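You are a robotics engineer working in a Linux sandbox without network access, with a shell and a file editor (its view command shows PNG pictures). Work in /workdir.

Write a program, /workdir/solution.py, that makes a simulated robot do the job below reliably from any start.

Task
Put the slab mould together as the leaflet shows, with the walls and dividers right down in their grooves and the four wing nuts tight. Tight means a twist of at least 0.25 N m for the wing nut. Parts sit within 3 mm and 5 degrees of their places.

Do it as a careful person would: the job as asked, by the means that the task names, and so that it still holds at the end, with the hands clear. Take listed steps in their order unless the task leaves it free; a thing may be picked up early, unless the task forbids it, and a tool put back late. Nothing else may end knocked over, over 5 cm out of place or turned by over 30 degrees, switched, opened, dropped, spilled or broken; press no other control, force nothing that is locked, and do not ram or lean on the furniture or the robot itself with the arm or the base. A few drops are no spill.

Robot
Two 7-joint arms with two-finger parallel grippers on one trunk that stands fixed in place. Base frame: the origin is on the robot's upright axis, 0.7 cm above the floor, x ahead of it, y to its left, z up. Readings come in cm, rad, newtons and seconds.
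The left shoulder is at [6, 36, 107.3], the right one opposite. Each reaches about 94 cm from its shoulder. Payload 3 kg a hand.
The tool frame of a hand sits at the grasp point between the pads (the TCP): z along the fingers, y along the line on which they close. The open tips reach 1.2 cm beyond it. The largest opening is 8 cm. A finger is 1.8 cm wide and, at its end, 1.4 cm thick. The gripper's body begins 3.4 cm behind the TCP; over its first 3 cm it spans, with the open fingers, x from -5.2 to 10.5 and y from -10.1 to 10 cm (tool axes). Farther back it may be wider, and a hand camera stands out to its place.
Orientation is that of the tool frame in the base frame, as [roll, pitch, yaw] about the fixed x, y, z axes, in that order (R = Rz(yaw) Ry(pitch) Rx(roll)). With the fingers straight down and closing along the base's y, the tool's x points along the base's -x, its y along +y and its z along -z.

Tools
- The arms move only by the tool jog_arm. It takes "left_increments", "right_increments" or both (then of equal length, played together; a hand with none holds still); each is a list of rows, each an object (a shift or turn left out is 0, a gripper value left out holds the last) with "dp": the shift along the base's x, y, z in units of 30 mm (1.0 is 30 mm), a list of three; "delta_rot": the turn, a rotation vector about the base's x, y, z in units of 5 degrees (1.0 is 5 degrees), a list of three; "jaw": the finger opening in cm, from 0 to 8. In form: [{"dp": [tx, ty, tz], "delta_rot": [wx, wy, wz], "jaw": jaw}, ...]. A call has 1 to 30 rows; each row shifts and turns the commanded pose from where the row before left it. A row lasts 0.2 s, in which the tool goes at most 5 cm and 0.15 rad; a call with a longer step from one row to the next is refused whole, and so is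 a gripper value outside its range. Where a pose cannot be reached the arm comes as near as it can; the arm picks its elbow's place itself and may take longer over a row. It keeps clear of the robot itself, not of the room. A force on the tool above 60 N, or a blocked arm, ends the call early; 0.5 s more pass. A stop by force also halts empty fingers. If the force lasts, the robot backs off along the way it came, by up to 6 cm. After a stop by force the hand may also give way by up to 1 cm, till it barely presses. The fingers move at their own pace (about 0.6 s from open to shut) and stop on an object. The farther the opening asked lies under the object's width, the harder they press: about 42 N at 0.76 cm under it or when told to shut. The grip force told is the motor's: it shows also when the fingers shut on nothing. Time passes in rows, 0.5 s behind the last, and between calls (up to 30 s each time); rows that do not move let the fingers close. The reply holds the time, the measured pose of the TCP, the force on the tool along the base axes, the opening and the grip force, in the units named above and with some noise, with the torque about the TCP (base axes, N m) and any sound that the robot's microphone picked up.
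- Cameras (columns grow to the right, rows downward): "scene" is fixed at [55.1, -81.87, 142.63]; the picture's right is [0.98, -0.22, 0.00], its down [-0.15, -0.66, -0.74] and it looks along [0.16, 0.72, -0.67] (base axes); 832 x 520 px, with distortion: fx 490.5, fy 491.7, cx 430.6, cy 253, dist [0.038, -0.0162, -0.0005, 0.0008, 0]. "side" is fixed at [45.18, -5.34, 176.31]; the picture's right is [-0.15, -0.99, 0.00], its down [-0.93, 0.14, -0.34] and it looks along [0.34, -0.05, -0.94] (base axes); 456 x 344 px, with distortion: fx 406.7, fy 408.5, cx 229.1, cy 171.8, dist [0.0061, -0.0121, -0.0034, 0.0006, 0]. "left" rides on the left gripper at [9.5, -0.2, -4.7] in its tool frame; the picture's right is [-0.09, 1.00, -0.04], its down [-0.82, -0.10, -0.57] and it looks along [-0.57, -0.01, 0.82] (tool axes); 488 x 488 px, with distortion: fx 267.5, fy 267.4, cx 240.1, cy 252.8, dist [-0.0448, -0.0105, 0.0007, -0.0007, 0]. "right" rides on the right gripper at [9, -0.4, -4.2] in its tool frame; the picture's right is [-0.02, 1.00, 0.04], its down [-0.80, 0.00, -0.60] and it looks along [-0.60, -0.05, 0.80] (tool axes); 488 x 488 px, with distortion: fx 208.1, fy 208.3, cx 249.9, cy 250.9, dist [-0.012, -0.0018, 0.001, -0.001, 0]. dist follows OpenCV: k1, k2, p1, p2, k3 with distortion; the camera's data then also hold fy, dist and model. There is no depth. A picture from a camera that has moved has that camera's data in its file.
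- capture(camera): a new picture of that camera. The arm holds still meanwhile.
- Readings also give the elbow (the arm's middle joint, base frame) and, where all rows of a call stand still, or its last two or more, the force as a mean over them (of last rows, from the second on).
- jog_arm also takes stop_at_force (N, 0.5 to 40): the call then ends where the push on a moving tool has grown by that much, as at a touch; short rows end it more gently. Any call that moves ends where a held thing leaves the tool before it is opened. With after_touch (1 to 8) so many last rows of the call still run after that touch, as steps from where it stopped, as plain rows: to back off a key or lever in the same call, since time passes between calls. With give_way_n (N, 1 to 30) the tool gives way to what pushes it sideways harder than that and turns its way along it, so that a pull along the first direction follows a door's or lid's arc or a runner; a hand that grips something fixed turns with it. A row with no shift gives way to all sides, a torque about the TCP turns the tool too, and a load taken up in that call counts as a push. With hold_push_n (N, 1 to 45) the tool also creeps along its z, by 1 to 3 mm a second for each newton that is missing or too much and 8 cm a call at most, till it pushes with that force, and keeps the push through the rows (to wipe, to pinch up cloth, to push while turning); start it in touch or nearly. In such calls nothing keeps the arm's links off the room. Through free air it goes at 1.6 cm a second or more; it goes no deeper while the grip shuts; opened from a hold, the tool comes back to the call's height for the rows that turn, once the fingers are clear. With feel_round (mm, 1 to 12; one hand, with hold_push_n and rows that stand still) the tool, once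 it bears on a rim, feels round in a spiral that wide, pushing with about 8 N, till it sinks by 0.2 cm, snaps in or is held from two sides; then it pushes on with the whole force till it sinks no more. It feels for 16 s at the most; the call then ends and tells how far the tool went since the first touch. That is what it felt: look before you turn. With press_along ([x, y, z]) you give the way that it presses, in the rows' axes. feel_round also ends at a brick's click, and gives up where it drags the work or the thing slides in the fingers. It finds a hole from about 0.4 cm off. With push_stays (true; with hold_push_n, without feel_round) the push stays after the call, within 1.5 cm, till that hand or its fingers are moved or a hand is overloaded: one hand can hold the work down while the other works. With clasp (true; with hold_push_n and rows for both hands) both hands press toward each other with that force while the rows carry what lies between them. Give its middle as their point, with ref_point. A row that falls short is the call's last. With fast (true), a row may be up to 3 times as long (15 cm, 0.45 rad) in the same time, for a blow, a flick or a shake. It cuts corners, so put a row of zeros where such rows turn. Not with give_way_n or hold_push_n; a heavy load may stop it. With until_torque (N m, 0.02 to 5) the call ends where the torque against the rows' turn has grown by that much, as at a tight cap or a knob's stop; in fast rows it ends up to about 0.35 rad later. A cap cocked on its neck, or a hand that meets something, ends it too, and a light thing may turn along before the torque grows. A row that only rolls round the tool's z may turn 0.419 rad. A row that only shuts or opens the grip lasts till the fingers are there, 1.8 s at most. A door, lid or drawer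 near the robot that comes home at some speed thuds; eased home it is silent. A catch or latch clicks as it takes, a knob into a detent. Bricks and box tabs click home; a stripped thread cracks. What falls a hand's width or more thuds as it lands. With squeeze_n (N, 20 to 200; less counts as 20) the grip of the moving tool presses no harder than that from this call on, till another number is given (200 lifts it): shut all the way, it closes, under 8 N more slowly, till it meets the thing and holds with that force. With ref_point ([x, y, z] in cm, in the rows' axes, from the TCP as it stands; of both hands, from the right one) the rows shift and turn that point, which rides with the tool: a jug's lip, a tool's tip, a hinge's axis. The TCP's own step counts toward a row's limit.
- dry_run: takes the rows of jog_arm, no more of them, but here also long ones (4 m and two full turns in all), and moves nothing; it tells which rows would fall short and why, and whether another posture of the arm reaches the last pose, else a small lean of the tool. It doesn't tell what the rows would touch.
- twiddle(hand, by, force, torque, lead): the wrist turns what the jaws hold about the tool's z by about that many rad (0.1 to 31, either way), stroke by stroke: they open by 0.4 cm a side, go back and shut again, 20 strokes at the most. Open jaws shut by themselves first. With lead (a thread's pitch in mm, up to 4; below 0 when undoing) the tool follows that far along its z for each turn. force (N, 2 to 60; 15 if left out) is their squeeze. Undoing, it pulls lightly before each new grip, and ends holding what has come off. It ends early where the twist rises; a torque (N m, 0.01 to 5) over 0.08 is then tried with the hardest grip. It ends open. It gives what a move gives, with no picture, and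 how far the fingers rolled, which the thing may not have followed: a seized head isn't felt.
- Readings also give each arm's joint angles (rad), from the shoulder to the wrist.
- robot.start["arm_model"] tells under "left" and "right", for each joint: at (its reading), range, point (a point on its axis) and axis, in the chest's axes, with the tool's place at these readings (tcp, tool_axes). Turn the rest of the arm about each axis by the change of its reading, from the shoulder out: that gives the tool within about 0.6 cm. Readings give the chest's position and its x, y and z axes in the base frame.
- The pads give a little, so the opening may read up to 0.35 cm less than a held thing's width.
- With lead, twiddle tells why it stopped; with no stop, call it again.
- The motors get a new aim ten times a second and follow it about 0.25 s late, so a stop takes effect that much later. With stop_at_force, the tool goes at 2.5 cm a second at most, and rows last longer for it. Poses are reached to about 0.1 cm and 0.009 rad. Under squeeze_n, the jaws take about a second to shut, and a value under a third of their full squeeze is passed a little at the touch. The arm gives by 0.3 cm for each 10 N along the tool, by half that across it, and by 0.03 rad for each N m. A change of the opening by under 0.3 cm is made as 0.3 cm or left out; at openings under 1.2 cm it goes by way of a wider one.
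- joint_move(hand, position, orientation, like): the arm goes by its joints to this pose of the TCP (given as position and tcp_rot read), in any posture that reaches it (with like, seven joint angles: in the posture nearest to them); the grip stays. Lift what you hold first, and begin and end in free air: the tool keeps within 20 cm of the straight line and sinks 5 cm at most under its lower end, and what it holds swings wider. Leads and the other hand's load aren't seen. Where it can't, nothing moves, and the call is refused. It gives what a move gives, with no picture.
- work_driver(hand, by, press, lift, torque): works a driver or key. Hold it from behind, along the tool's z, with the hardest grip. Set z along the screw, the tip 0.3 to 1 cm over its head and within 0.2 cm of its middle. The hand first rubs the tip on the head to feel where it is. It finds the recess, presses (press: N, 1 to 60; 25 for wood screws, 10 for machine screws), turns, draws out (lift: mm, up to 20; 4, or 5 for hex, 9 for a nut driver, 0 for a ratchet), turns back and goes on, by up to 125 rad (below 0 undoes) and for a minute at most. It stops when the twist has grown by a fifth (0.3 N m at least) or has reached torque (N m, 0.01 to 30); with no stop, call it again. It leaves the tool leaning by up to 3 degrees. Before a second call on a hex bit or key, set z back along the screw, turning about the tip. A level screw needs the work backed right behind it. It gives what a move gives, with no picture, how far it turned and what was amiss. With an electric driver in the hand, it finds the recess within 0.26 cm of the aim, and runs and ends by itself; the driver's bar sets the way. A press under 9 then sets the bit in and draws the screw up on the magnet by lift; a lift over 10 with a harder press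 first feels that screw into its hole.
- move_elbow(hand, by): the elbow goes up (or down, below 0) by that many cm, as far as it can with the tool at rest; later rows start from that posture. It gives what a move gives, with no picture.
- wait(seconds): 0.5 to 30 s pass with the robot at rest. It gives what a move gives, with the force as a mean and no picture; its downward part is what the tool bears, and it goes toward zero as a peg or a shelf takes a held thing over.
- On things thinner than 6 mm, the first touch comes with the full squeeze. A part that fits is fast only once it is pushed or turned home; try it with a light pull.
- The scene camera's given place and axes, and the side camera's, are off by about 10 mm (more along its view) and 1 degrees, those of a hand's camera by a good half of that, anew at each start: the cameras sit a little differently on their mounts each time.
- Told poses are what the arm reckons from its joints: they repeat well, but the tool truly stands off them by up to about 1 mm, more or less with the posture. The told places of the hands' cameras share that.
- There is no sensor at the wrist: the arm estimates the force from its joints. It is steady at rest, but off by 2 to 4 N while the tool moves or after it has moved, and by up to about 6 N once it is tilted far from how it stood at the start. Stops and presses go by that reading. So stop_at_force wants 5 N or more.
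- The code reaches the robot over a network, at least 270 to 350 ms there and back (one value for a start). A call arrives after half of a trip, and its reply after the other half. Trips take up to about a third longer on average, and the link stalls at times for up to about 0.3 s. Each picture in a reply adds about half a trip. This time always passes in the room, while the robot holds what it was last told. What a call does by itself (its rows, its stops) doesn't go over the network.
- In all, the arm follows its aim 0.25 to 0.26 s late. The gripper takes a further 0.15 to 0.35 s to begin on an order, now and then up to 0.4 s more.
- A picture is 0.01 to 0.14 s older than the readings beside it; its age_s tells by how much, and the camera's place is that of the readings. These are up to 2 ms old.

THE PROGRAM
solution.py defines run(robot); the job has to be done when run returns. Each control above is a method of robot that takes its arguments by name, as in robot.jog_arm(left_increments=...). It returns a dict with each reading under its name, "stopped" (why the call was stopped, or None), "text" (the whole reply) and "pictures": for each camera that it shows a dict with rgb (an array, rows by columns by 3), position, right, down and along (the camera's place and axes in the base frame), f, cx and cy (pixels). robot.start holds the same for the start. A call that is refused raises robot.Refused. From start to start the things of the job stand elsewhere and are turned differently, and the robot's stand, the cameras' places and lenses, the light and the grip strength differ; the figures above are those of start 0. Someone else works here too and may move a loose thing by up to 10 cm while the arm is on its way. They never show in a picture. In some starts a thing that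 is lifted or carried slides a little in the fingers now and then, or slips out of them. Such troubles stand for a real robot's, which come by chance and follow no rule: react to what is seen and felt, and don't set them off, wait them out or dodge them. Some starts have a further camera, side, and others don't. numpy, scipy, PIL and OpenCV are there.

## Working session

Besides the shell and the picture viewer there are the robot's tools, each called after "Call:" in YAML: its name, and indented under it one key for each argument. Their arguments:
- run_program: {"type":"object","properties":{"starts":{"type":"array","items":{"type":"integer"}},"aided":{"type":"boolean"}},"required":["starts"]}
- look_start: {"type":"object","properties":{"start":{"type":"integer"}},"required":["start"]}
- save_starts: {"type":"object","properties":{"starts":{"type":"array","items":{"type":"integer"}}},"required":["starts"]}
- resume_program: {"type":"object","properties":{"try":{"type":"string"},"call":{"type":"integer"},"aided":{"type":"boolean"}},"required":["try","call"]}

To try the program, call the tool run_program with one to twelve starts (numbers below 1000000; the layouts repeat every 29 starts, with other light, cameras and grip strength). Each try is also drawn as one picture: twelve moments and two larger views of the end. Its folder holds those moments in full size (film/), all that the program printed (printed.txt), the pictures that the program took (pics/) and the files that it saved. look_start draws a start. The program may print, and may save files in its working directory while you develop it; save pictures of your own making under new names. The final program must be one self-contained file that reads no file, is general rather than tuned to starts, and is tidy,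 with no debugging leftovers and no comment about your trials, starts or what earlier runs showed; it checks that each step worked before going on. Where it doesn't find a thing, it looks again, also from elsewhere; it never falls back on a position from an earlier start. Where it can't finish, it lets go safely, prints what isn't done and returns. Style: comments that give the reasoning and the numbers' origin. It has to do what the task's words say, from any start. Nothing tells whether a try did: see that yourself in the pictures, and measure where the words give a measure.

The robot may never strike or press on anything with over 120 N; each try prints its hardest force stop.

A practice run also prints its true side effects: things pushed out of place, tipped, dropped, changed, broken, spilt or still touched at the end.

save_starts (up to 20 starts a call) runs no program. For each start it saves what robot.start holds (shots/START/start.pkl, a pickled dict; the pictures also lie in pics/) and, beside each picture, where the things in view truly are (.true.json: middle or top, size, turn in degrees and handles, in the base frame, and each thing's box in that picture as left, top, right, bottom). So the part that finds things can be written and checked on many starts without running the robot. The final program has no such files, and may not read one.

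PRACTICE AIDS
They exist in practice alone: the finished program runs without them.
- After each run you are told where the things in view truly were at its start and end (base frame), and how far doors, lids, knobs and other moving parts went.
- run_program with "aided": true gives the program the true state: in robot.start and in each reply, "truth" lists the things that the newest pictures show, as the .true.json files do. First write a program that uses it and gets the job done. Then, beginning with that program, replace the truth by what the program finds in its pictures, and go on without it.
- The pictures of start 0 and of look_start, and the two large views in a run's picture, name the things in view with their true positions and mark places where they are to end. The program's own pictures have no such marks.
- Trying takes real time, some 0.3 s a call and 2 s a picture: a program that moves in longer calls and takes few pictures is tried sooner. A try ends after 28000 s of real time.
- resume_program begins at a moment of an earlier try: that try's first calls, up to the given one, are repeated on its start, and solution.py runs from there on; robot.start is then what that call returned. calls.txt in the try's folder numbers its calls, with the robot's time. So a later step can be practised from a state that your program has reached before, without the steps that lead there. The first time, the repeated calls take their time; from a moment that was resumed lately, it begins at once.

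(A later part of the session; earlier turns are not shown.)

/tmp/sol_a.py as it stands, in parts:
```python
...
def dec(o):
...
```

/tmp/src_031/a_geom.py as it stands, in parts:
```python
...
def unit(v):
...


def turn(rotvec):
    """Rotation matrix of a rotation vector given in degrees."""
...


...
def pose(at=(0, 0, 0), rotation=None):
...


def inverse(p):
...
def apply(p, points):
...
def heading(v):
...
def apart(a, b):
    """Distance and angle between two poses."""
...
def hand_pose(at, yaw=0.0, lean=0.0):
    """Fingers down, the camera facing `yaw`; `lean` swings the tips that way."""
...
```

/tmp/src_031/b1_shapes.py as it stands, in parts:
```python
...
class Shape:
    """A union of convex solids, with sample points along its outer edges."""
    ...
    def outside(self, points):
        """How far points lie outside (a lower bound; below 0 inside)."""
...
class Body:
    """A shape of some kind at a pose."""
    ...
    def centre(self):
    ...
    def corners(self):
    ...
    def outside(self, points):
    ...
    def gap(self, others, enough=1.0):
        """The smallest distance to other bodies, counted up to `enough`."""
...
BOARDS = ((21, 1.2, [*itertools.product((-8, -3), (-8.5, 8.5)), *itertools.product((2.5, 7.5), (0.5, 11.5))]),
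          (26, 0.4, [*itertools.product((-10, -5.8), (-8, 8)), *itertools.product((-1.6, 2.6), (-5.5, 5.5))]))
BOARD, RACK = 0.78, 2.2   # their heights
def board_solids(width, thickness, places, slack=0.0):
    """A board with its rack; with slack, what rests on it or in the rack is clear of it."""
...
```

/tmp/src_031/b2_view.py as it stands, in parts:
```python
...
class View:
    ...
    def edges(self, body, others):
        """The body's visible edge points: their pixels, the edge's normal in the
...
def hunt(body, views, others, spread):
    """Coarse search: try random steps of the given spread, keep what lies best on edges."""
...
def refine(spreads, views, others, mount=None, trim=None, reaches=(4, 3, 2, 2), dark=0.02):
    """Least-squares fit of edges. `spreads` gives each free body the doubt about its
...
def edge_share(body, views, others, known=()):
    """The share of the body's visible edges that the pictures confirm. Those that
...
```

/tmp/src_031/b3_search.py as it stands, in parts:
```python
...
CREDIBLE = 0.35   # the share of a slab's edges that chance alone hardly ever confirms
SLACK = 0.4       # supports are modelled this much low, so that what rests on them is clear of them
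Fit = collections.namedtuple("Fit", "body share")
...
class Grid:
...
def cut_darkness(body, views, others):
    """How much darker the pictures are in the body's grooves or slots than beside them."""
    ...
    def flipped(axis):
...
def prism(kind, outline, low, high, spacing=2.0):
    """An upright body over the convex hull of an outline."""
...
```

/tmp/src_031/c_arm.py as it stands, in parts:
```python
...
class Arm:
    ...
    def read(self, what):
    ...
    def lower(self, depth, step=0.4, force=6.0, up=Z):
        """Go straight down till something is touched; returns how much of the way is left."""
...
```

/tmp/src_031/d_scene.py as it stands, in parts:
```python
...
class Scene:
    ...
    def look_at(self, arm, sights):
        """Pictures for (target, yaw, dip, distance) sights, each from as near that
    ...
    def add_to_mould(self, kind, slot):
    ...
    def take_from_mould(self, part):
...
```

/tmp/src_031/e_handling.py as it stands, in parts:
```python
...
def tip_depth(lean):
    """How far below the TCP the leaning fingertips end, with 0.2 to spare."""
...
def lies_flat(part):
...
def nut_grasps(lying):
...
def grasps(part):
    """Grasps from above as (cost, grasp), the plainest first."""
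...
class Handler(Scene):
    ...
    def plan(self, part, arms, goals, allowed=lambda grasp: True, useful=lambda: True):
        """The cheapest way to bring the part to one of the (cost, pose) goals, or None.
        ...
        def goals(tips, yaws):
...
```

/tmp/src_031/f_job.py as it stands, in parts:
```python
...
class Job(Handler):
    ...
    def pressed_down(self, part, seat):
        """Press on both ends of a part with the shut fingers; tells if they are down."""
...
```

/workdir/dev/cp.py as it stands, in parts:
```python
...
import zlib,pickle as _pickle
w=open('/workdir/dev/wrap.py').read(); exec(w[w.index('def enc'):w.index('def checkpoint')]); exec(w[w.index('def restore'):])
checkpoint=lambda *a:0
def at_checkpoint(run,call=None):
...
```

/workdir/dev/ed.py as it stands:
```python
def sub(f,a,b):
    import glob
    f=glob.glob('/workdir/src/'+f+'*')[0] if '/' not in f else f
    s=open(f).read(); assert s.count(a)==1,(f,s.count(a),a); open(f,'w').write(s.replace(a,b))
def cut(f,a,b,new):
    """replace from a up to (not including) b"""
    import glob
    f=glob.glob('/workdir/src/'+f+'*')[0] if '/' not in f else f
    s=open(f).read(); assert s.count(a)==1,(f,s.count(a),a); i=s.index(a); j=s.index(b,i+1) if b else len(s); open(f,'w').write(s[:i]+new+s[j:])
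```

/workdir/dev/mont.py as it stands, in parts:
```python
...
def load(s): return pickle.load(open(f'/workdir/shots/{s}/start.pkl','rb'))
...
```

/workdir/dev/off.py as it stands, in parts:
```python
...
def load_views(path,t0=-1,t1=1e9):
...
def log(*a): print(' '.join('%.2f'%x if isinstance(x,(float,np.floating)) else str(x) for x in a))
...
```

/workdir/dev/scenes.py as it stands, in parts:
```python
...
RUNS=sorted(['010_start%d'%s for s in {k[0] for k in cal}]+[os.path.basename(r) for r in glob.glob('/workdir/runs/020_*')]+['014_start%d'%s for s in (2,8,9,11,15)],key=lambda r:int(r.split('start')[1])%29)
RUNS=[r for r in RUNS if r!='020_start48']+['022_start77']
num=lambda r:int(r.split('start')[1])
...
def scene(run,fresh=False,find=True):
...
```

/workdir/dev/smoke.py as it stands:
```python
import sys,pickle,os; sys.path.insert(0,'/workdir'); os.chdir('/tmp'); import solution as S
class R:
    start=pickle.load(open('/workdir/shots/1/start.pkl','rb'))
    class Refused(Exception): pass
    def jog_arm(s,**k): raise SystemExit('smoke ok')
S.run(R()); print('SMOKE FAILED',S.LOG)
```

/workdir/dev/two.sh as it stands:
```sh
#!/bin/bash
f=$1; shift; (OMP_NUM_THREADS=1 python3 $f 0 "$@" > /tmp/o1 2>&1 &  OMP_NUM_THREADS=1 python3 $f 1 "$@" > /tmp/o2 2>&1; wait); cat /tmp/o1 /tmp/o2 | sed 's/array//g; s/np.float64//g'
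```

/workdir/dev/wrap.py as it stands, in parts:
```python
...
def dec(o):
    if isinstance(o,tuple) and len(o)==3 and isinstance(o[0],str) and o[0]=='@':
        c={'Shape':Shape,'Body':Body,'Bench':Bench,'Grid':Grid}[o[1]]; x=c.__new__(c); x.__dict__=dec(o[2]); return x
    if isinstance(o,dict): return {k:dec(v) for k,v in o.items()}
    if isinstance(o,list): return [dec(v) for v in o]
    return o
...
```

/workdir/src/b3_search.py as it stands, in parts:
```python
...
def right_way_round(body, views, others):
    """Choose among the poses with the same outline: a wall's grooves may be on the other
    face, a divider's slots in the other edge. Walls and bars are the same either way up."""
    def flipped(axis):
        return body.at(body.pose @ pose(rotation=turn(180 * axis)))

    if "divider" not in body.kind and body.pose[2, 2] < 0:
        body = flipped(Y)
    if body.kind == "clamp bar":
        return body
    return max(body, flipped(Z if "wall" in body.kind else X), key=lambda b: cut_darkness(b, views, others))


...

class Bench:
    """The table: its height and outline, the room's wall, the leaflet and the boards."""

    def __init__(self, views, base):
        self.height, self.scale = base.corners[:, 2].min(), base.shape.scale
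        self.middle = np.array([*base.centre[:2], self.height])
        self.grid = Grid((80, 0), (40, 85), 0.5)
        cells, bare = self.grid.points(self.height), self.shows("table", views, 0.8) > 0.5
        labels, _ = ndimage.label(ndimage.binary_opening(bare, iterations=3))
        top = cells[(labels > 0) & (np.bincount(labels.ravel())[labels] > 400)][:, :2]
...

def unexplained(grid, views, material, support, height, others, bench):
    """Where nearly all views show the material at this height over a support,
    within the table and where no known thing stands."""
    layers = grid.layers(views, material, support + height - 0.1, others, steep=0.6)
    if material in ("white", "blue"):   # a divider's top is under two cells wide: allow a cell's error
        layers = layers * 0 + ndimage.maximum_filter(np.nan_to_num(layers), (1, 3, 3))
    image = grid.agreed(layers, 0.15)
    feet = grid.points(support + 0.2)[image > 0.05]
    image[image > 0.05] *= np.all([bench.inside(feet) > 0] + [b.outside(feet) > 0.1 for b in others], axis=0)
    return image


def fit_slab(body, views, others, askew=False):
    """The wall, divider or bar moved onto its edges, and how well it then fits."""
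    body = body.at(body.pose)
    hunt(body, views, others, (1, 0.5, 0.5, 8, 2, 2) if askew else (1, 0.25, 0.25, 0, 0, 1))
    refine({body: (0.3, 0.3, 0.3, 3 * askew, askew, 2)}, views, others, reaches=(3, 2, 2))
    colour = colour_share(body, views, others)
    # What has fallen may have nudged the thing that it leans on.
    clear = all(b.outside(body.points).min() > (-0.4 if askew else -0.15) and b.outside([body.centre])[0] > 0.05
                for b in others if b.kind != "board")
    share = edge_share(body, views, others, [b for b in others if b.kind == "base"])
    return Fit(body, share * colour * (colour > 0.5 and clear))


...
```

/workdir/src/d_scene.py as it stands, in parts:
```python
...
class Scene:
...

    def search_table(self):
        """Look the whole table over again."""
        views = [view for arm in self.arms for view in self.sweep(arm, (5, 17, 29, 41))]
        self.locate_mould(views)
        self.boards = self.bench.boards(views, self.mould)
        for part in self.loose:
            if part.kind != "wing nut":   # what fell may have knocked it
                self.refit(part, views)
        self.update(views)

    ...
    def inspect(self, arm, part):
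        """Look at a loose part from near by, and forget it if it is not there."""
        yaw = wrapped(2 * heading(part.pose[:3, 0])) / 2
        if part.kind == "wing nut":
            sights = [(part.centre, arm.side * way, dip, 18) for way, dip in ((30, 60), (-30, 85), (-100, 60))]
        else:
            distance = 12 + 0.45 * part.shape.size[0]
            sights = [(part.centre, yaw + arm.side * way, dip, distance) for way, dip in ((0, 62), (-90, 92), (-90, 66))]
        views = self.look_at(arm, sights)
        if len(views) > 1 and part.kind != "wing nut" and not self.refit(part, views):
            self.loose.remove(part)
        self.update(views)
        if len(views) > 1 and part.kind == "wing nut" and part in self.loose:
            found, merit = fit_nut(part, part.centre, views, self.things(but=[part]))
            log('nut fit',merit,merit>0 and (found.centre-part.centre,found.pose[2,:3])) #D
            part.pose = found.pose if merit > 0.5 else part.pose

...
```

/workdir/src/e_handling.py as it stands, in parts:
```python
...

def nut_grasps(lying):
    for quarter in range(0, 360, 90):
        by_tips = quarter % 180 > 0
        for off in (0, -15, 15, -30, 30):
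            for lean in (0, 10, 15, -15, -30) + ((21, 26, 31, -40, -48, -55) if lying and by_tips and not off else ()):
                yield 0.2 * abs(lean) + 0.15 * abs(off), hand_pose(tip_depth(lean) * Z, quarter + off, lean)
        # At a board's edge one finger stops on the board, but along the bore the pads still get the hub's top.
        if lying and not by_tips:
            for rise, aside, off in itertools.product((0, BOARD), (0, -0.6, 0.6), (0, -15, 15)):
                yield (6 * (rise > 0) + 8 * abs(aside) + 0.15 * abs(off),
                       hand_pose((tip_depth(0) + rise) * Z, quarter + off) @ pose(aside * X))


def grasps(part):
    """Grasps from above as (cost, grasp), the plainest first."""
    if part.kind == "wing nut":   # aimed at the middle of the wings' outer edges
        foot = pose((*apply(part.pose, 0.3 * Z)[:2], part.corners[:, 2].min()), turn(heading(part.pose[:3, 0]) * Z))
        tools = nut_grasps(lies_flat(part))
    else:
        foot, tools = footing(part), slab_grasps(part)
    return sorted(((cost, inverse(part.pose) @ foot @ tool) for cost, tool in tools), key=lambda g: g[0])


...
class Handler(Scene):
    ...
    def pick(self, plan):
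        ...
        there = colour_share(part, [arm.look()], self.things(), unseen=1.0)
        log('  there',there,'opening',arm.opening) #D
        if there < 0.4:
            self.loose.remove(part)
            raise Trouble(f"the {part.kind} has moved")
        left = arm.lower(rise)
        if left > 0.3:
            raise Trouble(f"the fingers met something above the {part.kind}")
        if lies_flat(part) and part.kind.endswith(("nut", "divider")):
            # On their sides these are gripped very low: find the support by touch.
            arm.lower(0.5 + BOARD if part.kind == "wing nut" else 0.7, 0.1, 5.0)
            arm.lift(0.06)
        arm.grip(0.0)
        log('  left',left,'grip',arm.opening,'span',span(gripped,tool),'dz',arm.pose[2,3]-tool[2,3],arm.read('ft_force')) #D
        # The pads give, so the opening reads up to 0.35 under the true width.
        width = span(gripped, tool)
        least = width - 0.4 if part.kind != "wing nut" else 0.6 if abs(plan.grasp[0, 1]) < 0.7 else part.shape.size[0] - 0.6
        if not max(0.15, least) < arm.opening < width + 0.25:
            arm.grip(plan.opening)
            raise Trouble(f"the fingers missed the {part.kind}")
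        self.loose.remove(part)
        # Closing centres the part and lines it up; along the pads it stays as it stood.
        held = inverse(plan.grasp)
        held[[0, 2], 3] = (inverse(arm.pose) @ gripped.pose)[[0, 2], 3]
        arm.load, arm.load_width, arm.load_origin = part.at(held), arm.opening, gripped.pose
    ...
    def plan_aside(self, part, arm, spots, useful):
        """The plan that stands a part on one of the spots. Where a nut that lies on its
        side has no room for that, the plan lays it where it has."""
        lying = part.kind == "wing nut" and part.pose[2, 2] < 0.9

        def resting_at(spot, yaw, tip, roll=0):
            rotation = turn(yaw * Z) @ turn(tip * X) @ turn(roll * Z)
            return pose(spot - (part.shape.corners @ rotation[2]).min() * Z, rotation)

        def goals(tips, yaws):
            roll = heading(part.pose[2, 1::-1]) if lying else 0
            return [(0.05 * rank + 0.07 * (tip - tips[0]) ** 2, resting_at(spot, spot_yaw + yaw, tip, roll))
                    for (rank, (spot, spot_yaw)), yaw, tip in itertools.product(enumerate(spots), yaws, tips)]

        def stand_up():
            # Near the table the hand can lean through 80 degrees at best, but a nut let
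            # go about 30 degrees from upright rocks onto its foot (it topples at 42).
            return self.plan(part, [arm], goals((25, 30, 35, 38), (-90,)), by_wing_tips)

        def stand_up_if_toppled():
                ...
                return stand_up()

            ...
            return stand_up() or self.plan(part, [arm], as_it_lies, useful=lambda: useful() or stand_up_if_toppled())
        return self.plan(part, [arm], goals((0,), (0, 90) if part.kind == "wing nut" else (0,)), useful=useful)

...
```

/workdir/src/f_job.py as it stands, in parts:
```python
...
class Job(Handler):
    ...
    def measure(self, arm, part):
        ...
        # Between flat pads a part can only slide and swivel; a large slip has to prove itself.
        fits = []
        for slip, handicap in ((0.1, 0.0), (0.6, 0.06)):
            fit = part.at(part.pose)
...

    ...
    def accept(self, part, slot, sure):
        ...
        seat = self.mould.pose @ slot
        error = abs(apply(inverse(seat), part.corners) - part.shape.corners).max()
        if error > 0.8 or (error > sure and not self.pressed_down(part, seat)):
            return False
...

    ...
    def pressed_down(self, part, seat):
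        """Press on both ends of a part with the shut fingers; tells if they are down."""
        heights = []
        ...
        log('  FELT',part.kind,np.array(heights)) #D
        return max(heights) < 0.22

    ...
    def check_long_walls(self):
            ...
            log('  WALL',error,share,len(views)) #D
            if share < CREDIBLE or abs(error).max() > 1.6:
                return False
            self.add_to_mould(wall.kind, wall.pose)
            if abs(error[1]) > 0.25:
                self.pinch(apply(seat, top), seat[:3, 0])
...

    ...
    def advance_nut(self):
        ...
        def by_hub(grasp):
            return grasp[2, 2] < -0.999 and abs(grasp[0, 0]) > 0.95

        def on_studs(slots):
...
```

```bash
cd /workdir && cat > /tmp/e1.py <<'EOF'
exec(open('dev/ed.py').read())
cut('e_','def nut_grasps(lying):','def grasps(part):','''def nut_grasps(lying):
    for quarter, off in itertools.product(range(0, 360, 90), (0, -15, 15, -30, 30)):
        # Along the bore of a lying nut a finger would jam between the wings, so it
        # takes the hub's top. That is also high enough to clear a board's edge.
        by_top = lying and quarter % 180 == 0
        if by_top:
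            leans = (0, 10) if abs(off) < 30 else ()
        else:
            leans = (0, 10, 15, -15, -30) + ((21, 26, 31, -40, -48, -55) if lying and not off else ())
        for lean in leans:
            for aside in (0,) if lean else (0, -0.6, 0.6):
                yield (5 * by_top + 0.2 * abs(lean) + (0.25 if lying else 0.15) * abs(off) + 8 * abs(aside),
                       hand_pose((tip_depth(lean) + 0.7 * by_top) * Z, quarter + off, lean) @ pose(aside * X))


''')
sub('e_','''        if lies_flat(part) and part.kind.endswith(("nut", "divider")):
            # On their sides these are gripped very low: find the support by touch.
            arm.lower(0.5 + BOARD if part.kind == "wing nut" else 0.7, 0.1, 5.0)
''','''        by_tips = part.kind == "wing nut" and abs(plan.grasp[0, 1]) > 0.7
        if lies_flat(part) and (by_tips or "divider" in part.kind):
            # On their sides these are gripped very low: find the support by touch.
            arm.lower(0.7, 0.1, 5.0)
''')
sub('e_','''0.6 if abs(plan.grasp[0, 1]) < 0.7 else part.shape.size[0] - 0.6''','''part.shape.size[0] - 0.6 if by_tips else 0.6''')
sub('f_','''            return grasp[2, 2] < -0.999 and abs(grasp[0, 0]) > 0.95
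''','''            return grasp[2, 2] < -0.999 and abs(grasp[0, 0]) > 0.95 and abs(grasp[0, 3]) < 0.1
''')
# boards
sub('b3_','''class Bench:
''','''class Board(Body):
    """A board with its rack. Its shape has slack, so that what rests on it is clear of it."""

    def __init__(self, sizes, scale, at):
        super().__init__("board", Shape(board_solids(*sizes, slack=SLACK), scale), at)
        self.true_shape = Shape(board_solids(*sizes), scale)

    def track(self, views, others):
        """It lies loose and gets nudged: move it onto its edges. Returns how well it fits."""
        fits = []
        for shift, handicap in ((0.05, 0.0), (1.0, 0.05)):
            body = Body(self.kind, self.true_shape, self.pose)
            hunt(body, views, others, (shift, shift, 0, 0, 0, 3 * shift))
            refine({body: (0.3, 0.3, 0, 0, 0, 1)}, views, others)
            fits.append(Fit(body, edge_share(body, views, others) - handicap))
        body, share = max(fits, key=lambda fit: fit.share)
        log('board',(inverse(self.pose)@body.pose)[:2,3],round(apart(self.pose,body.pose)[1],1),[round(float(f.share),2) for f in fits],body.centre[:2]) #D
        if share > 0.25:
            self.pose = body.pose
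        return share


class Bench:
''')
cut('b3_','''        fits = []
        for sizes, half in''','def unexplained','''        yaw += 90 * (size[0] > size[1])
        boards = [Board(sizes, self.scale, pose((*middle, self.height), turn((yaw + half) * Z)))
                  for sizes, half in itertools.product(BOARDS, (0, 180))]
        shares = [board.track(views, [mould]) for board in boards]
        if max(shares) < 0.25:
            return prism("board", outline, self.height - 1, self.height + BOARD - SLACK, 0.5)
        return boards[np.argmax(shares)]


''')
sub('d_','''        self.boards = self.bench.boards(views, self.mould)
        for part in self.loose:''','''        if min(self.track_boards(self.boards, views), default=0) < 0.4:
            self.boards = self.bench.boards(views, self.mould)
        for part in self.loose:''')
sub('d_','''    def search_table(self):
''','''    def track_boards(self, boards, views):
        return [board.track(views, [self.mould] + self.loose) if isinstance(board, Board) else 0 for board in boards]

    def search_table(self):
''')
sub('d_','''        views = self.look_at(arm, sights)
        if len(views) > 1 and part.kind != "wing nut" and''','''        views = self.look_at(arm, sights)
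        if len(views) > 1 and part.corners[:, 2].max() < self.bench.height + 4:   # the fingers will go down to the boards
            self.track_boards([board for board in self.boards if part.gap([board], 4) < 4], views)
        if len(views) > 1 and part.kind != "wing nut" and''')
sub('/workdir/dev/wrap.py',"'Grid':Grid}","'Grid':Grid,'Board':Board}")
# walls
sub('b3_','''    # What has fallen may have nudged the thing that it leans on.
    clear = all(b.outside(body.points).min() > (-0.4 if askew else -0.15) and b.outside([body.centre])[0] > 0.05
                for b in others if b.kind != "board")''','''    # What has fallen may have nudged the thing that it leans on, and the mould's fits have no play to speak of.
    clear = all(b.outside(body.points).min() > (-0.4 if askew or b.kind == "base" else -0.15)
                and b.outside([body.centre])[0] > 0.05 for b in others if b.kind != "board")''')
sub('f_','''            if share < CREDIBLE or abs(error).max() > 1.6:
                return False
            self.add_to_mould(wall.kind, wall.pose)
            if abs(error[1]) > 0.25:''','''            wall = self.add_to_mould(wall.kind, wall.pose)
            if share < CREDIBLE or abs(error).max() > 1.6:
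                if not self.pressed_down(wall, seat):
                    self.take_from_mould(wall)
                    return False
            elif abs(error[1]) > 0.25:''')
sub('f_','''        error = abs(apply(inverse(seat), part.corners) - part.shape.corners).max()
''','''        # Its grooves and slots are hidden there, so only its outline is compared.
        error = abs(abs(apply(inverse(seat), part.corners)) - abs(part.shape.corners)).max()
''')
sub('f_','''tells if they are down."""''','''tells if they are there, and down."""''')
sub('f_','''        return max(heights) < 0.22''','''        return -0.55 < min(heights) and max(heights) < 0.22''')
# divider orientation
sub('b3_','''    return max(body, flipped(Z if "wall" in body.kind else X), key=lambda b: cut_darkness(b, views, others))''',
'''    # Where the slots are hidden, a divider is more likely upright than on its head.
    return max(body, flipped(Z if "wall" in body.kind else X), key=lambda b: cut_darkness(b, views, others) + 0.1 * b.pose[2, 2])''')
sub('e_','''        return self.plan(part, [arm], goals((0,), (0, 90) if part.kind == "wing nut" else (0,)), useful=useful)''',
'''        if part.pose[2, 2] < -0.65:   # a divider on its head is let go leaning, to be stood up from its side
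            return self.plan(part, [arm], goals((160,), (0,)))
        return self.plan(part, [arm], goals((0,), (0, 90) if part.kind == "wing nut" else (0,)), useful=useful)''')
EOF
python3 /tmp/e1.py && ./build.sh && python3 dev/smoke.py; cat dev/off.py | head -39 | cut -c1-200; cat dev/lost.py dev/planlost.py dev/cachelost.py | cut -c1-220
```

```text
"""offline helpers: load recorded shots into the program's own classes"""
import sys,glob,pickle,time,os
sys.path.insert(0,'/workdir/dev')
from view import sheet
from lay import things
for f in sorted(glob.glob('/workdir/src/*.py')): exec(compile(open(f).read(),f,'exec'))
np.set_printoptions(suppress=True,precision=3,linewidth=200)
class FArm:
    def __init__(s,name): s.name=name; s.mount=np.zeros(6); s.white=np.full(3,.6); s.side=1 if name=='left' else -1
def load_views(path,t0=-1,t1=1e9):
    S=pickle.load(open(path+'/shots.pkl','rb'))
    if isinstance(S,tuple): S=S[0]
    arms={n:FArm(n) for n in ('left','right')}; V=[]
    for p in S:
        if p['cam'] not in arms or not t0<p.get('t',0)<=t1: V.append(None); continue
        if 'png' in p: p['rgb']=cv2.imdecode(p['png'],1)
        hands=gripper(pose(p['tcp'],p['R']),p.get('jaw',8))[:2]
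        if 'other' in p: hands+=gripper(*p['other'])
        v=View(p,arms[p['cam']],hands); v.tag=p.get('tag',''); v.pic=p; V.append(v)
    return V,arms
KIND={'slab':'base','long m':'long wall','short m':'short wall','long w':'white divider','short b':'blue divider','clamp':'clamp bar','wing':'wing nut'}
def kind_of(t): return next((v for k,v in KIND.items() if t['name'].startswith(k)),None)
def overlay(v,bodies,others=None,k=2,crop=None,meas=True):
    im=cv2.resize((v.light**(1/2.2)*255).astype('uint8'),None,fx=k,fy=k,interpolation=cv2.INTER_CUBIC)
    for b in bodies:
        P,u,n,g=v.edges(b,others if others is not None else bodies)
        if not len(P): continue
        d,w=v.offsets(u,n,3)
        for q,dd,ww in zip(u,d,w):
            x,y=np.rint((q+.5)*k-.5).astype(int); im[y:y+1+(k>2),x:x+1+(k>2)]=(0,255,0) if abs(dd)<1 and ww>.2 else (255,0,0)
    if crop:
        c=((v.project(crop[0])+.5)*k).astype(int).clip(crop[1]*k,im.shape[0]-crop[1]*k); im=im[c[1]-crop[1]*k:c[1]+crop[1]*k,c[0]-crop[1]*k:c[0]+crop[1]*k]
    return np.ascontiguousarray(im[::-1,::-1])
NOTES={}
def log(*a): print(' '.join('%.2f'%x if isinstance(x,(float,np.floating)) else str(x) for x in a))
def pp(T): return '%s y%.0f tilt%.0f'%(T[:3,3].round(1),heading(-T[:3,0]),angle_between(T[:3,2],-Z))
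class FRobot:
    def __init__(s,n): s.start=pickle.load(open(f'/workdir/shots/{n%29}/start.pkl','rb'))
    Refused=KeyError
"""cases(): every recorded search for a lost slab, as (run, call, kind)"""
import sys,re; _a=sys.argv; sys.argv=['x']
exec(open('/workdir/dev/cp.py').read()); sys.argv=_a
def cases(pat='02[4-8]*'):
    out=[]
    for f in sorted(glob.glob(f'/workdir/runs/{pat}/log.txt')):
        L=open(f).read().split('\n'); cp=None; seen=0; last=None
        for i,l in enumerate(L):
            m=re.search(r'CHECKPOINT (\d+) \(\'([a-z ]+)',l)
            if m: cp=(int(m[1]),m[2],float(l.split()[0]))
            if 'CHECKPOINT' in l and not m: cp=None
            if ' pick ' in l or ' shove ' in l and '[]' not in l: seen=0
            if ' board ' in l and cp and not seen:
                seen=1; out.append((f.split('/')[-2],*cp,float(l.split()[0])))
    return out
def load_case(c,upto=0):
    run,call,kind,t0,t1=c; J=at_checkpoint(run,call); V,arms=load_views('/workdir/runs/'+run,t0,t1+.05+upto)
    for a in J.arms:
        arms[a.name].mount,arms[a.name].white=a.mount,a.white
        if a.load and a.opening<max(.12,a.load_width-.5): a.load=None
    return J,[v for v in V if v]
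if __name__=='__main__' and len(sys.argv)>1 and sys.argv[1]=='list':
    for i,c in enumerate(cases()): print(i,c)
"""what slab_step would do in each recorded case of a lost slab (motions played on paper)"""
exec(open('/workdir/dev/lost.py').read().split("if __name__")[0])
def cached(i):
    c=C[i]; J=at_checkpoint(*c[:2])
    for a in J.arms: a.load=None
    L,J.mould.pose=pickle.load(open('/workdir/dev/cases/%s_%d.pkl'%c[:2],'rb')); J.loose=[Body(k,J.shapes[k],p) for k,p in L]
    J.tried=[]; J.said=[]; say=J.said.append
    J.inspect=lambda *a:0; J.search_table=lambda:0
    def pick(p): say('pick %s %.0f'%(p.arm.name[0],p.cost)); J.loose.remove(p.part); J.held=p.part
    def ho(f,s): say('handover %.0f %.0f'%(f.cost,s.cost)); J.loose.remove(f.part); J.held=f.part
    def push(part,arm,a,b): d=(b-a)[:3,3]; say('push %s'%d[:2].round(1)); part.pose=shifted(part.pose,d-.7*unit(d))
    def ins(arm,slot): say('IN'); J.add_to_mould(J.held.kind,slot)
    def sd(arm,goal): say('down'); J.loose.append(J.held.at(goal))
    def ma(parts,**k):
        if J.plan(parts[0],J.arms,[(0,parts[0].pose)]): say('aside'); J.loose.remove(parts[0]); J.add_to_mould(parts[0].kind,J.slots(parts[0].kind)[0])
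        else: raise Trouble('no way to move')
    J.pick,J.hand_over,J.push,J.insert,J.set_down,J.move_aside=pick,ho,push,ins,sd,ma
    return J
C=cases()
if __name__=='__main__' and len(sys.argv)>1:
  idx=eval(sys.argv[2]) if len(sys.argv)>2 else range(len(C))
  if len(sys.argv)<4: log=lambda *a:0
  for i in list(idx)[int(sys.argv[1])::2]:
    J=cached(i); kind=C[i][2]; t=time.time(); bad=0
    desc=[(b.centre.round().astype(int),b.pose[2,:3].round(1)) for b in J.loose if b.kind==kind][-1:]
    for _ in range(7):
        if not J.slots(kind) or bad>1: break
        try: J.slab_step(kind)
        except Trouble as e: J.said.append('TROUBLE '+str(e)[:22]); bad+=1
    print(i,C[i][0][9:],kind,*desc[0],J.said,'%.0fs'%(time.time()-t),flush=True)
exec(open('/workdir/dev/lost.py').read().split("if __name__")[0])
C=cases(); os.makedirs('/workdir/dev/cases',exist_ok=True)
for i in range(len(C))[int(sys.argv[1])::2]:
    c=C[i]; J,views=load_case(c); log=lambda *a:0
    try: J.locate_mould(views)
    except Trouble: print(i,'no mould'); continue
    for p in J.loose:
        if p.kind!='wing nut': J.refit(p,views)
    J.update(views)
    pickle.dump(([(b.kind,b.pose) for b in J.loose],J.mould.pose),open('/workdir/dev/cases/%s_%d.pkl'%c[:2],'wb'))
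    if J.missing(): print(i,c[:3],J.missing())smoke ok
```

```bash
cd /workdir && cat > dev/tboard.py <<'EOF'
"""track boards through the recorded nut/bar inspections of a run"""
import sys,re; _a=sys.argv; sys.argv=['x']
exec(open('/workdir/dev/cp.py').read()); sys.argv=_a
for run in sys.argv[1:]:
    L=open(f'/workdir/runs/{run}/log.txt').read().split('\n')
    cps=[(float(l.split()[0]),int(l.split()[2])) for l in L if 'CHECKPOINT' in l]
    J0=at_checkpoint(run,cps[1][1])
    B=[Board(BOARDS[int(b.shape.size[0]>23.5)],J0.bench.scale,b.pose) for b in J0.boards]; P0=[b.pose for b in B]
    out=[]
    for l in L:
        if 'nut fit' in l or ('slab fit' in l and 'clamp' in l):
            t=float(l.split()[0]); t0,call=max(c for c in cps if c[0]<t-1)
            J=at_checkpoint(run,call); V,arms=load_views('/workdir/runs/'+run,t0,t+.05); V=[v for v in V if v][-3:]
            for a in J.arms: arms[a.name].mount,arms[a.name].white=a.mount,a.white
            A=np.array([np.eye(3)-np.outer(*[unit(v.pose[:3,:3]@[0,-.2,1])]*2) for v in V]); at=np.linalg.lstsq(np.vstack(A),np.concatenate([a@v.pose[:3,3] for a,v in zip(A,V)]),rcond=None)[0]
            part=min(J.loose,key=lambda b:np.linalg.norm(b.centre-at))
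            for k,b in enumerate(B):
                if part.gap([b],4)<4:
                    log=lambda *a:0; t1=time.time(); s=b.track(V,[J.mould]+J.loose); d=inverse(P0[k])@b.pose
                    out.append('%d:%d(%.1f %.1f %.0f|%.2f)'%(t,k,*d[:2,3],heading(d[:3,0]),s))
    print(run,*out,'%.1fs'%(time.time()-t1),flush=True)
EOF
export OMP_NUM_THREADS=1; (python3 dev/tboard.py 031_start183 031_start166 031_start170 > /tmp/a.txt 2>&1 &  python3 dev/tboard.py 031_start168 031_start171 031_start178 >/tmp/b.txt 2>&1; wait); cat /tmp/a.txt /tmp/b.txt
```

```text
031_start183 590:0(-0.0 -0.3 -0|0.73) 590:0(-0.0 -0.3 -0|0.73) 1163:0(-0.0 -0.3 0|0.81) 1163:0(-0.0 -0.3 0|0.81) 1331:0(-0.1 -0.1 0|0.74) 1466:0(-0.0 -0.3 0|0.84) 1504:0(-0.1 -0.1 0|0.69) 1592:0(-0.1 -0.1 -0|0.73) 1662:1(0.1 0.1 0|0.78) 1808:1(0.1 0.1 0|0.73) 1861:1(0.0 0.1 -0|0.67) 1919:1(0.1 0.1 0|0.72) 1975:1(0.2 1.1 0|0.73) 2032:1(0.3 1.5 1|0.74) 2068:1(0.3 1.5 0|0.76) 2103:1(0.3 1.5 0|0.74) 2138:1(0.3 1.5 0|0.75) 2175:1(0.3 1.5 0|0.75) 2232:1(0.3 1.6 1|0.69) 2424:1(0.3 1.5 1|0.74) 2503:1(0.3 1.4 1|0.75) 2540:1(0.3 1.4 1|0.75) 2578:1(0.3 1.4 1|0.77) 2636:1(0.3 1.4 1|0.77) 2770:1(0.3 1.4 1|0.76) 2913:1(0.4 1.5 1|0.77) 3083:1(0.4 1.4 1|0.75) 3130:1(0.4 1.5 1|0.73) 0.5s
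031_start166 365:0(-0.0 -0.2 -0|0.74) 365:0(-0.0 -0.2 -0|0.74) 1012:0(-0.1 -0.1 -0|0.77) 1154:0(-0.0 -0.2 -0|0.82) 1196:0(-0.1 -0.0 -0|0.65) 1256:0(-0.1 -0.0 -0|0.71) 1344:0(-0.1 -0.1 -1|0.72) 1442:1(0.1 0.1 -0|0.75) 1480:1(0.1 0.1 -0|0.78) 1637:1(0.1 0.1 -0|0.69) 1789:1(0.0 0.1 -0|0.60) 1848:1(0.1 0.1 -0|0.73) 1906:1(0.2 0.1 -0|0.69) 1945:1(0.2 0.1 -0|0.69) 2008:1(0.2 0.2 -0|0.76) 2073:1(0.2 0.2 -0|0.77) 2223:1(0.3 0.3 -0|0.69) 2285:1(0.2 0.2 -0|0.76) 2468:1(0.3 0.3 -0|0.69) 2514:1(0.3 0.3 -0|0.75) 0.5s
031_start170 372:0(0.3 0.1 -0|0.46) 372:0(0.3 0.2 -0|0.44) 853:1(-0.2 -0.1 0|0.38) 853:1(-0.2 -0.3 0|0.40) 1185:1(-0.1 -0.3 -0|0.42) 1185:1(-0.1 -0.3 -0|0.42) 1597:0(0.8 0.6 -1|0.44) 1597:0(0.8 0.3 -1|0.48) 1759:1(-0.0 -0.1 -0|0.49) 1848:1(-0.0 -0.1 -0|0.57) 1920:0(0.5 0.2 -1|0.77) 2057:0(0.5 0.1 -1|0.75) 2207:0(0.5 0.1 -1|0.73) 2260:0(0.5 0.1 -1|0.73) 2310:0(0.5 0.2 -1|0.76) 2479:0(0.5 0.2 -1|0.74) 2550:0(0.5 0.2 -1|0.74) 0.5s
031_start168 348:0(-0.0 -0.2 -0|0.60) 348:0(-0.0 -0.2 -0|0.60) 797:1(-0.2 -0.0 -0|0.67) 797:1(-0.2 -0.0 -0|0.67) 1173:0(-0.3 -0.0 0|0.68) 1265:0(-0.3 -0.0 0|0.71) 1349:1(-0.4 -0.0 0|0.81) 1469:1(-0.4 -0.0 0|0.81) 1615:1(-0.4 -0.1 0|0.79) 1657:1(-0.3 0.1 0|0.81) 1802:1(-0.3 0.1 0|0.79) 1865:1(-0.3 0.1 0|0.24) 1899:1(-0.3 0.1 0|0.23) 1934:1(-0.3 0.1 0|0.23) 1974:1(-0.3 0.1 0|0.23) 2033:1(-0.9 -0.2 -2|0.26) 2086:1(-0.9 -0.2 -2|0.23) 2282:1(-0.9 -0.2 -2|0.21) 2356:1(-0.9 -0.2 -2|0.23) 2389:1(-0.9 -0.2 -2|0.20) 0.5s
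031_start171 877:1(-0.1 -0.0 0|0.69) 978:1(-0.1 -0.1 -0|0.76) 1130:0(-0.1 0.2 0|0.87) 1219:0(0.1 0.0 0|0.73) 1367:0(0.1 0.0 0|0.69) 1411:0(0.1 0.0 0|0.68) 1457:0(0.0 0.0 0|0.69) 1518:0(0.0 0.1 -0|0.67) 1674:0(0.1 0.1 0|0.70) 1809:0(0.1 0.1 0|0.78) 2064:0(0.1 0.1 0|0.76) 2217:0(0.0 0.2 0|0.75) 2356:0(0.1 0.2 0|0.74) 2512:0(-0.0 0.3 0|0.75) 2539:0(-0.0 0.3 0|0.76) 2584:0(-0.0 0.3 0|0.72) 2768:0(-0.0 0.3 0|0.71) 2812:0(-0.0 0.3 0|0.72) 0.4s
031_start178 703:1(0.0 -0.1 -0|0.38) 703:1(0.1 -0.1 -0|0.39) 1091:0(1.2 -0.2 2|0.62) 1231:0(1.2 -0.3 2|0.69) 1270:0(1.2 -0.3 2|0.71) 1353:0(1.2 -0.2 2|0.66) 1544:1(-0.1 -0.1 -0|0.63) 1615:1(-0.0 0.0 -0|0.78) 1777:1(0.0 0.0 0|0.68) 1836:1(-0.0 -0.0 -0|0.75) 1982:1(0.0 0.0 0|0.77) 2063:1(-0.0 0.0 -0|0.73) 2205:1(0.0 0.0 -0|0.70) 2259:1(-0.2 1.5 -0|0.56) 2313:1(-0.2 1.6 -0|0.73) 2357:1(-0.3 1.9 -0|0.75) 2518:1(-0.3 1.9 -0|0.75) 2583:1(-0.3 1.9 -0|0.77) 0.5s
```

```bash
cd /workdir && cat > /tmp/e1.py <<'EOF'
exec(open('dev/ed.py').read())
sub('b3_','''        for shift, handicap in ((0.05, 0.0), (1.0, 0.05)):
            body = Body(self.kind, self.true_shape, self.pose)
''','''        for shift, handicap in ((0.05, 0.0), (1.0, 0.05), (2.0, 0.1)):
            body = Body(self.kind, self.true_shape, self.pose)
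''')
sub('b3_','(shift, shift, 0, 0, 0, 3 * shift)','(shift, shift, 0, 0, 0, 2 * shift)')
sub('b3_','if share > 0.25:','if share > 0.3:')
sub('b3_','if max(shares) < 0.25:','if max(shares) <= 0.3:')
EOF
python3 /tmp/e1.py; export OMP_NUM_THREADS=1; cat > /tmp/t2.py <<'EOF'
exec(open('/workdir/dev/scenes.py').read())
for run in RUNS:
    L=[]; log=lambda *a:L.append(a)
    J,V,vs=scene(run,fresh=True,find=False)
    old=dec(pickle.load(open(f'/workdir/dev/scene{run}.pkl','rb')))['boards']
    S=np.array([max(l[3]) for l in L if l[0]=='board']).reshape(-1,4)
    print(num(run),np.sort(S,1)[:,-2:].round(2).tolist(),[np.round(min(apart(b.pose,o.pose) for o in old),1).tolist() for b in J.boards],flush=True)
EOF
(python3 dev/tboard.py 031_start168 > /tmp/a.txt 2>&1 &  python3 /tmp/t2.py >/tmp/b.txt 2>&1; wait); cat /tmp/a.txt /tmp/b.txt
```

```text
031_start168 348:0(-0.0 -0.2 -0|0.60) 348:0(-0.0 -0.2 -0|0.60) 797:1(-0.2 -0.0 -0|0.67) 797:1(-0.2 -0.0 -0|0.67) 1173:0(-0.3 -0.0 0|0.68) 1265:0(-0.3 -0.0 0|0.71) 1349:1(-0.4 -0.0 0|0.81) 1469:1(-0.4 -0.0 0|0.81) 1615:1(-0.4 -0.1 0|0.79) 1657:1(-0.3 0.1 0|0.81) 1802:1(-0.3 0.1 0|0.79) 1865:1(-0.7 4.6 -1|0.71) 1899:1(-0.7 4.6 -1|0.80) 1934:1(-0.7 4.6 -1|0.77) 1974:1(-0.7 4.7 -1|0.80) 2033:1(-0.7 4.6 -2|0.79) 2086:1(-0.8 4.8 -1|0.82) 2282:1(-0.8 4.8 -1|0.79) 2356:1(-0.8 4.8 -1|0.82) 2389:1(-0.8 4.8 -1|0.83) 0.7s
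0 [[0.44, 0.54], [0.36, 0.49]] [[0.1, 0.0], [0.1, 0.0]]
1 [[0.47, 0.57], [0.33, 0.4]] [[0.1, 0.1], [0.2, 0.0]]
2 [[0.36, 0.52], [0.27, 0.35]] [[0.0, 0.0], [0.1, 0.0]]
3 [[0.49, 0.58], [0.33, 0.42]] [[0.0, 0.0], [0.0, 0.0]]
4 [[0.37, 0.45], [0.37, 0.45]] [[0.2, 0.1], [0.2, 0.1]]
34 [[0.34, 0.46], [0.4, 0.45]] [[0.0, 0.0], [0.2, 0.1]]
6 [[0.37, 0.48], [0.37, 0.45]] [[0.0, 0.0], [0.1, 0.1]]
7 [[0.42, 0.51], [0.34, 0.45]] [[0.1, 0.0], [0.1, 0.1]]
8 [[0.3, 0.38], [0.39, 0.46]] [[0.0, 0.0], [0.1, 0.1]]
9 [[0.49, 0.62], [0.35, 0.47]] [[0.1, 0.0], [0.1, 0.1]]
10 [[0.36, 0.5], [0.36, 0.42]] [[0.0, 0.0], [0.1, 0.0]]
11 [[0.33, 0.41], [0.33, 0.49]] [[0.1, 0.0], [0.1, 0.0]]
12 [[0.43, 0.5], [0.3, 0.4]] [[0.0, 0.0], [0.1, 0.1]]
13 [[0.57, 0.64], [0.37, 0.49]] [[0.1, 0.0], [0.1, 0.0]]
14 [[0.37, 0.49], [0.46, 0.55]] [[0.1, 0.0], [0.1, 0.1]]
15 [[0.36, 0.49], [0.37, 0.46]] [[0.1, 0.0], [0.2, 0.2]]
16 [[0.48, 0.55], [0.32, 0.41]] [[0.1, 0.0], [0.2, 0.2]]
46 [[0.3, 0.43], [0.32, 0.41]] [[0.1, 0.1], [0.1, 0.1]]
47 [[0.33, 0.45], [0.3, 0.42]] [[0.1, 0.0], [0.2, 0.0]]
49 [[0.39, 0.55], [0.39, 0.48]] [[0.1, 0.0], [0.2, 0.0]]
50 [[0.29, 0.35], [0.35, 0.45]] [[0.2, 0.4], [0.1, 0.0]]
51 [[0.35, 0.5], [0.35, 0.5]] [[0.1, 0.0], [0.1, 0.1]]
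52 [[0.43, 0.56], [0.39, 0.5]] [[0.1, 0.0], [0.1, 0.0]]
53 [[0.39, 0.52], [0.35, 0.46]] [[0.1, 0.0], [0.2, 0.2]]
25 [[0.4, 0.49], [0.6, 0.65]] [[0.2, 0.0], [0.1, 0.0]]
55 [[0.23, 0.34], [0.33, 0.39]] [[0.0, 0.0], [0.1, 0.0]]
56 [[0.29, 0.44], [0.34, 0.41]] [[0.1, 0.0], [0.1, 0.0]]
57 [[0.34, 0.46], [0.39, 0.5]] [[0.1, 0.1], [0.2, 0.1]]
77 [[0.32, 0.49], [0.34, 0.48]] [[0.1, 0.0], [0.1, 0.0]]
```

```bash
cd /workdir && cat > /tmp/e1.py <<'EOF'
exec(open('dev/ed.py').read())
sub('b3_','if share > 0.3:','if share > 0.25:')
sub('b3_','if max(shares) <= 0.3:','if max(shares) <= 0.25:')
EOF
python3 /tmp/e1.py; ls runs/031_start168; awk '$1>1795 && $1<1870' runs/031_start168/log.txt | sed 's/np.float64//g; s/  */ /g' | cut -c1-190; cat dev/at.py; sed -n 1,30p dev/wrap.py | cut -c1-200
```

```text
calls.txt
film
film.png
log.txt
pics
printed.txt
shots.pkl
solution.py
1802.6 update [('wing nu', 1.0), ('wing nu', 0.93)]
1802.6 nut fit 0.80 (array([-0.01, 0.04, -0.11]), array([0.24, 0.97, 0. ]))
1802.6 aside wing nut to [70.45 26.41 76.44] [0.24 0.97 0. ] [70.3 26.7 77.9] y30 tilt0
1802.6 pick left wing nut [58.6 26.5 77. ] y-94 tilt0 off [0.36 1.45 0.3 ] open 3.99 cost 7.86
1810.1 there 1.00 opening 4.00
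1814.5 STOP left stopped in row 5 (left hand): the force on the tool changed by as much as was asked; the commanded pose now lies on the row's line [ 0.3 -2.9 0.1] 
1817.0 left 0.01 grip 1.06 span 2.59 dz -0.13 [ 1.5 -3. -0.8]
1825.3 STOP left stopped in row 6 (left hand): the force on the tool changed by as much as was asked; the commanded pose now lies on the row's line [ 0.3 -2. 1. ] 
1825.3 set down [70.3 26.7 79. ] y30 tilt0 left 1.16 [ 0.3 -2. 1. ]
1829.1 CHECKPOINT 742 ('wing nut',) cpu 235
1839.7 update [('wing nu', 0.09), ('wing nu', 0.17)]
1839.7 found wing nut (array([69.33, 27.03, 76.68]), -130, array([-0.6, 0.8, 0. ]))
1839.7 found wing nut (array([69.67, 18.84, 76.06]), 18, array([-0.04, 0.91, -0.42]))
1839.7 free spots 1003 60 [(array([76.45, 29.41, 75.75]), 240), (array([77.95, 27.91, 75.75]), 0)]
1839.7 CHECKPOINT 748 ('wing nut',) cpu 236
1851.9 update [('wing nu', 1.0), ('wing nu', 1.0)]
1851.9 free spots 1005 60 [(array([74.95, 26.41, 75.75]), 30), (array([74.95, 26.41, 75.75]), 60)]
1865.6 update [('wing nu', 1.0), ('wing nu', 1.0)]
1865.6 nut fit 0.70 (array([ 0.01, -0.03, -0.09]), array([-0.5 , 0.87, 0. ]))
1865.6 aside wing nut to [74.95 26.41 76.95] [-0.21 0.37 0.91] [75. 26.8 77.5] y90 tilt50
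1865.6 pick left wing nut [69.1 27.2 77.2] y-45 tilt15 off [-0.29 0.5 0.3 ] open 4.55 cost 4.86
# at.py run:t run:t ...  -> last picture before time t
exec(open('/workdir/dev/off.py').read())
ims=[]
for a in sys.argv[1:]:
    r,t=a.split(':'); S=pickle.load(open(f'/workdir/runs/{r}/shots.pkl','rb'))[0]
    i=max(i for i,p in enumerate(S) if p['t']<=float(t)); im=np.ascontiguousarray(cv2.imdecode(S[i]['png'],1)[::-1,::-1])
    cv2.putText(im,f"{r} #{i} {S[i]['t']}",(5,480),0,.5,(255,0,0),1); ims.append(im)
sheet(ims,'/workdir/dev/v.png',3)


# ---- development wrapper (not part of the final program)
import pickle as _pickle, time as _time, traceback as _tb
np.set_printoptions(suppress=True,precision=2,linewidth=220)
SH=[]; LOG=[]; NOTES={}; _RD=[None]
def log(*a):
    LOG.append('%6.1f '%(_RD[0]['t'] if _RD[0] else 0)+' '.join('%.2f'%x if isinstance(x,(float,np.floating)) else str(x) for x in a))
def pp(T): return '%s y%.0f tilt%.0f'%(T[:3,3].round(1),heading(-T[:3,0]),angle_between(T[:3,2],-Z))
_vinit=View.__init__
def _vi(s,pic,arm,hands):
    _vinit(s,pic,arm,hands)
    if not hands: return
    p={k:v for k,v in pic.items() if k!='rgb'}
    p.update(cam=arm.name,tcp=arm.pose[:3,3],R=arm.pose[:3,:3],jaw=arm.opening,other=(arm.other.pose,arm.other.opening),t=arm.readings['t'],png=cv2.imencode('.png',pic['rgb'])[1])
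    s.index=len(SH); SH.append(p)
View.__init__=_vi
_send=Arm.send
def _sd(s,rows,**o):
    _RD[0]=s.readings
    q0=s.read('joint angles'); st=_send(s,rows,**o)
    NOTES.setdefault('calls',[]).append((CALLS[0],s.readings['t'],s.name,len(rows),o,st,s.pose,s.read('joint angles'),s.read('elbow'),s.opening,s.read('ft_force'),s.read('wrist_torque'),s.readings['te
    if st and 'blocked' in st: log('  joints',q0,s.read('joint angles'),s.read('elbow'),pp(s.pose))
    snd=[l for l in s.readings.get('text','').split('\n') if 'sound' in l.lower() or 'heard' in l.lower() or 'short' in l.lower()]
    if st or snd: log('  STOP',s.name,str(st)[:130],s.read('ft_force'),str(snd)[:200] if snd else '')
    return st
Arm.send=_sd
def dump(J):
    NOTES['arms']={a.name:(a.mount,a.white) for a in J.arms}
    _pickle.dump((SH,NOTES),open('shots.pkl','wb')); open('log.txt','w').write('\n'.join(LOG)+'\n')
```

```bash
cd /workdir && python3 dev/at.py 031_start168:1803 031_start168:1811 031_start168:1835 031_start168:1785 031_start168:1789 031_start168:1840; grep -n "moved by someone\|someone" -r runs/031_start168/*.txt | head
```

```text
(no output)
```

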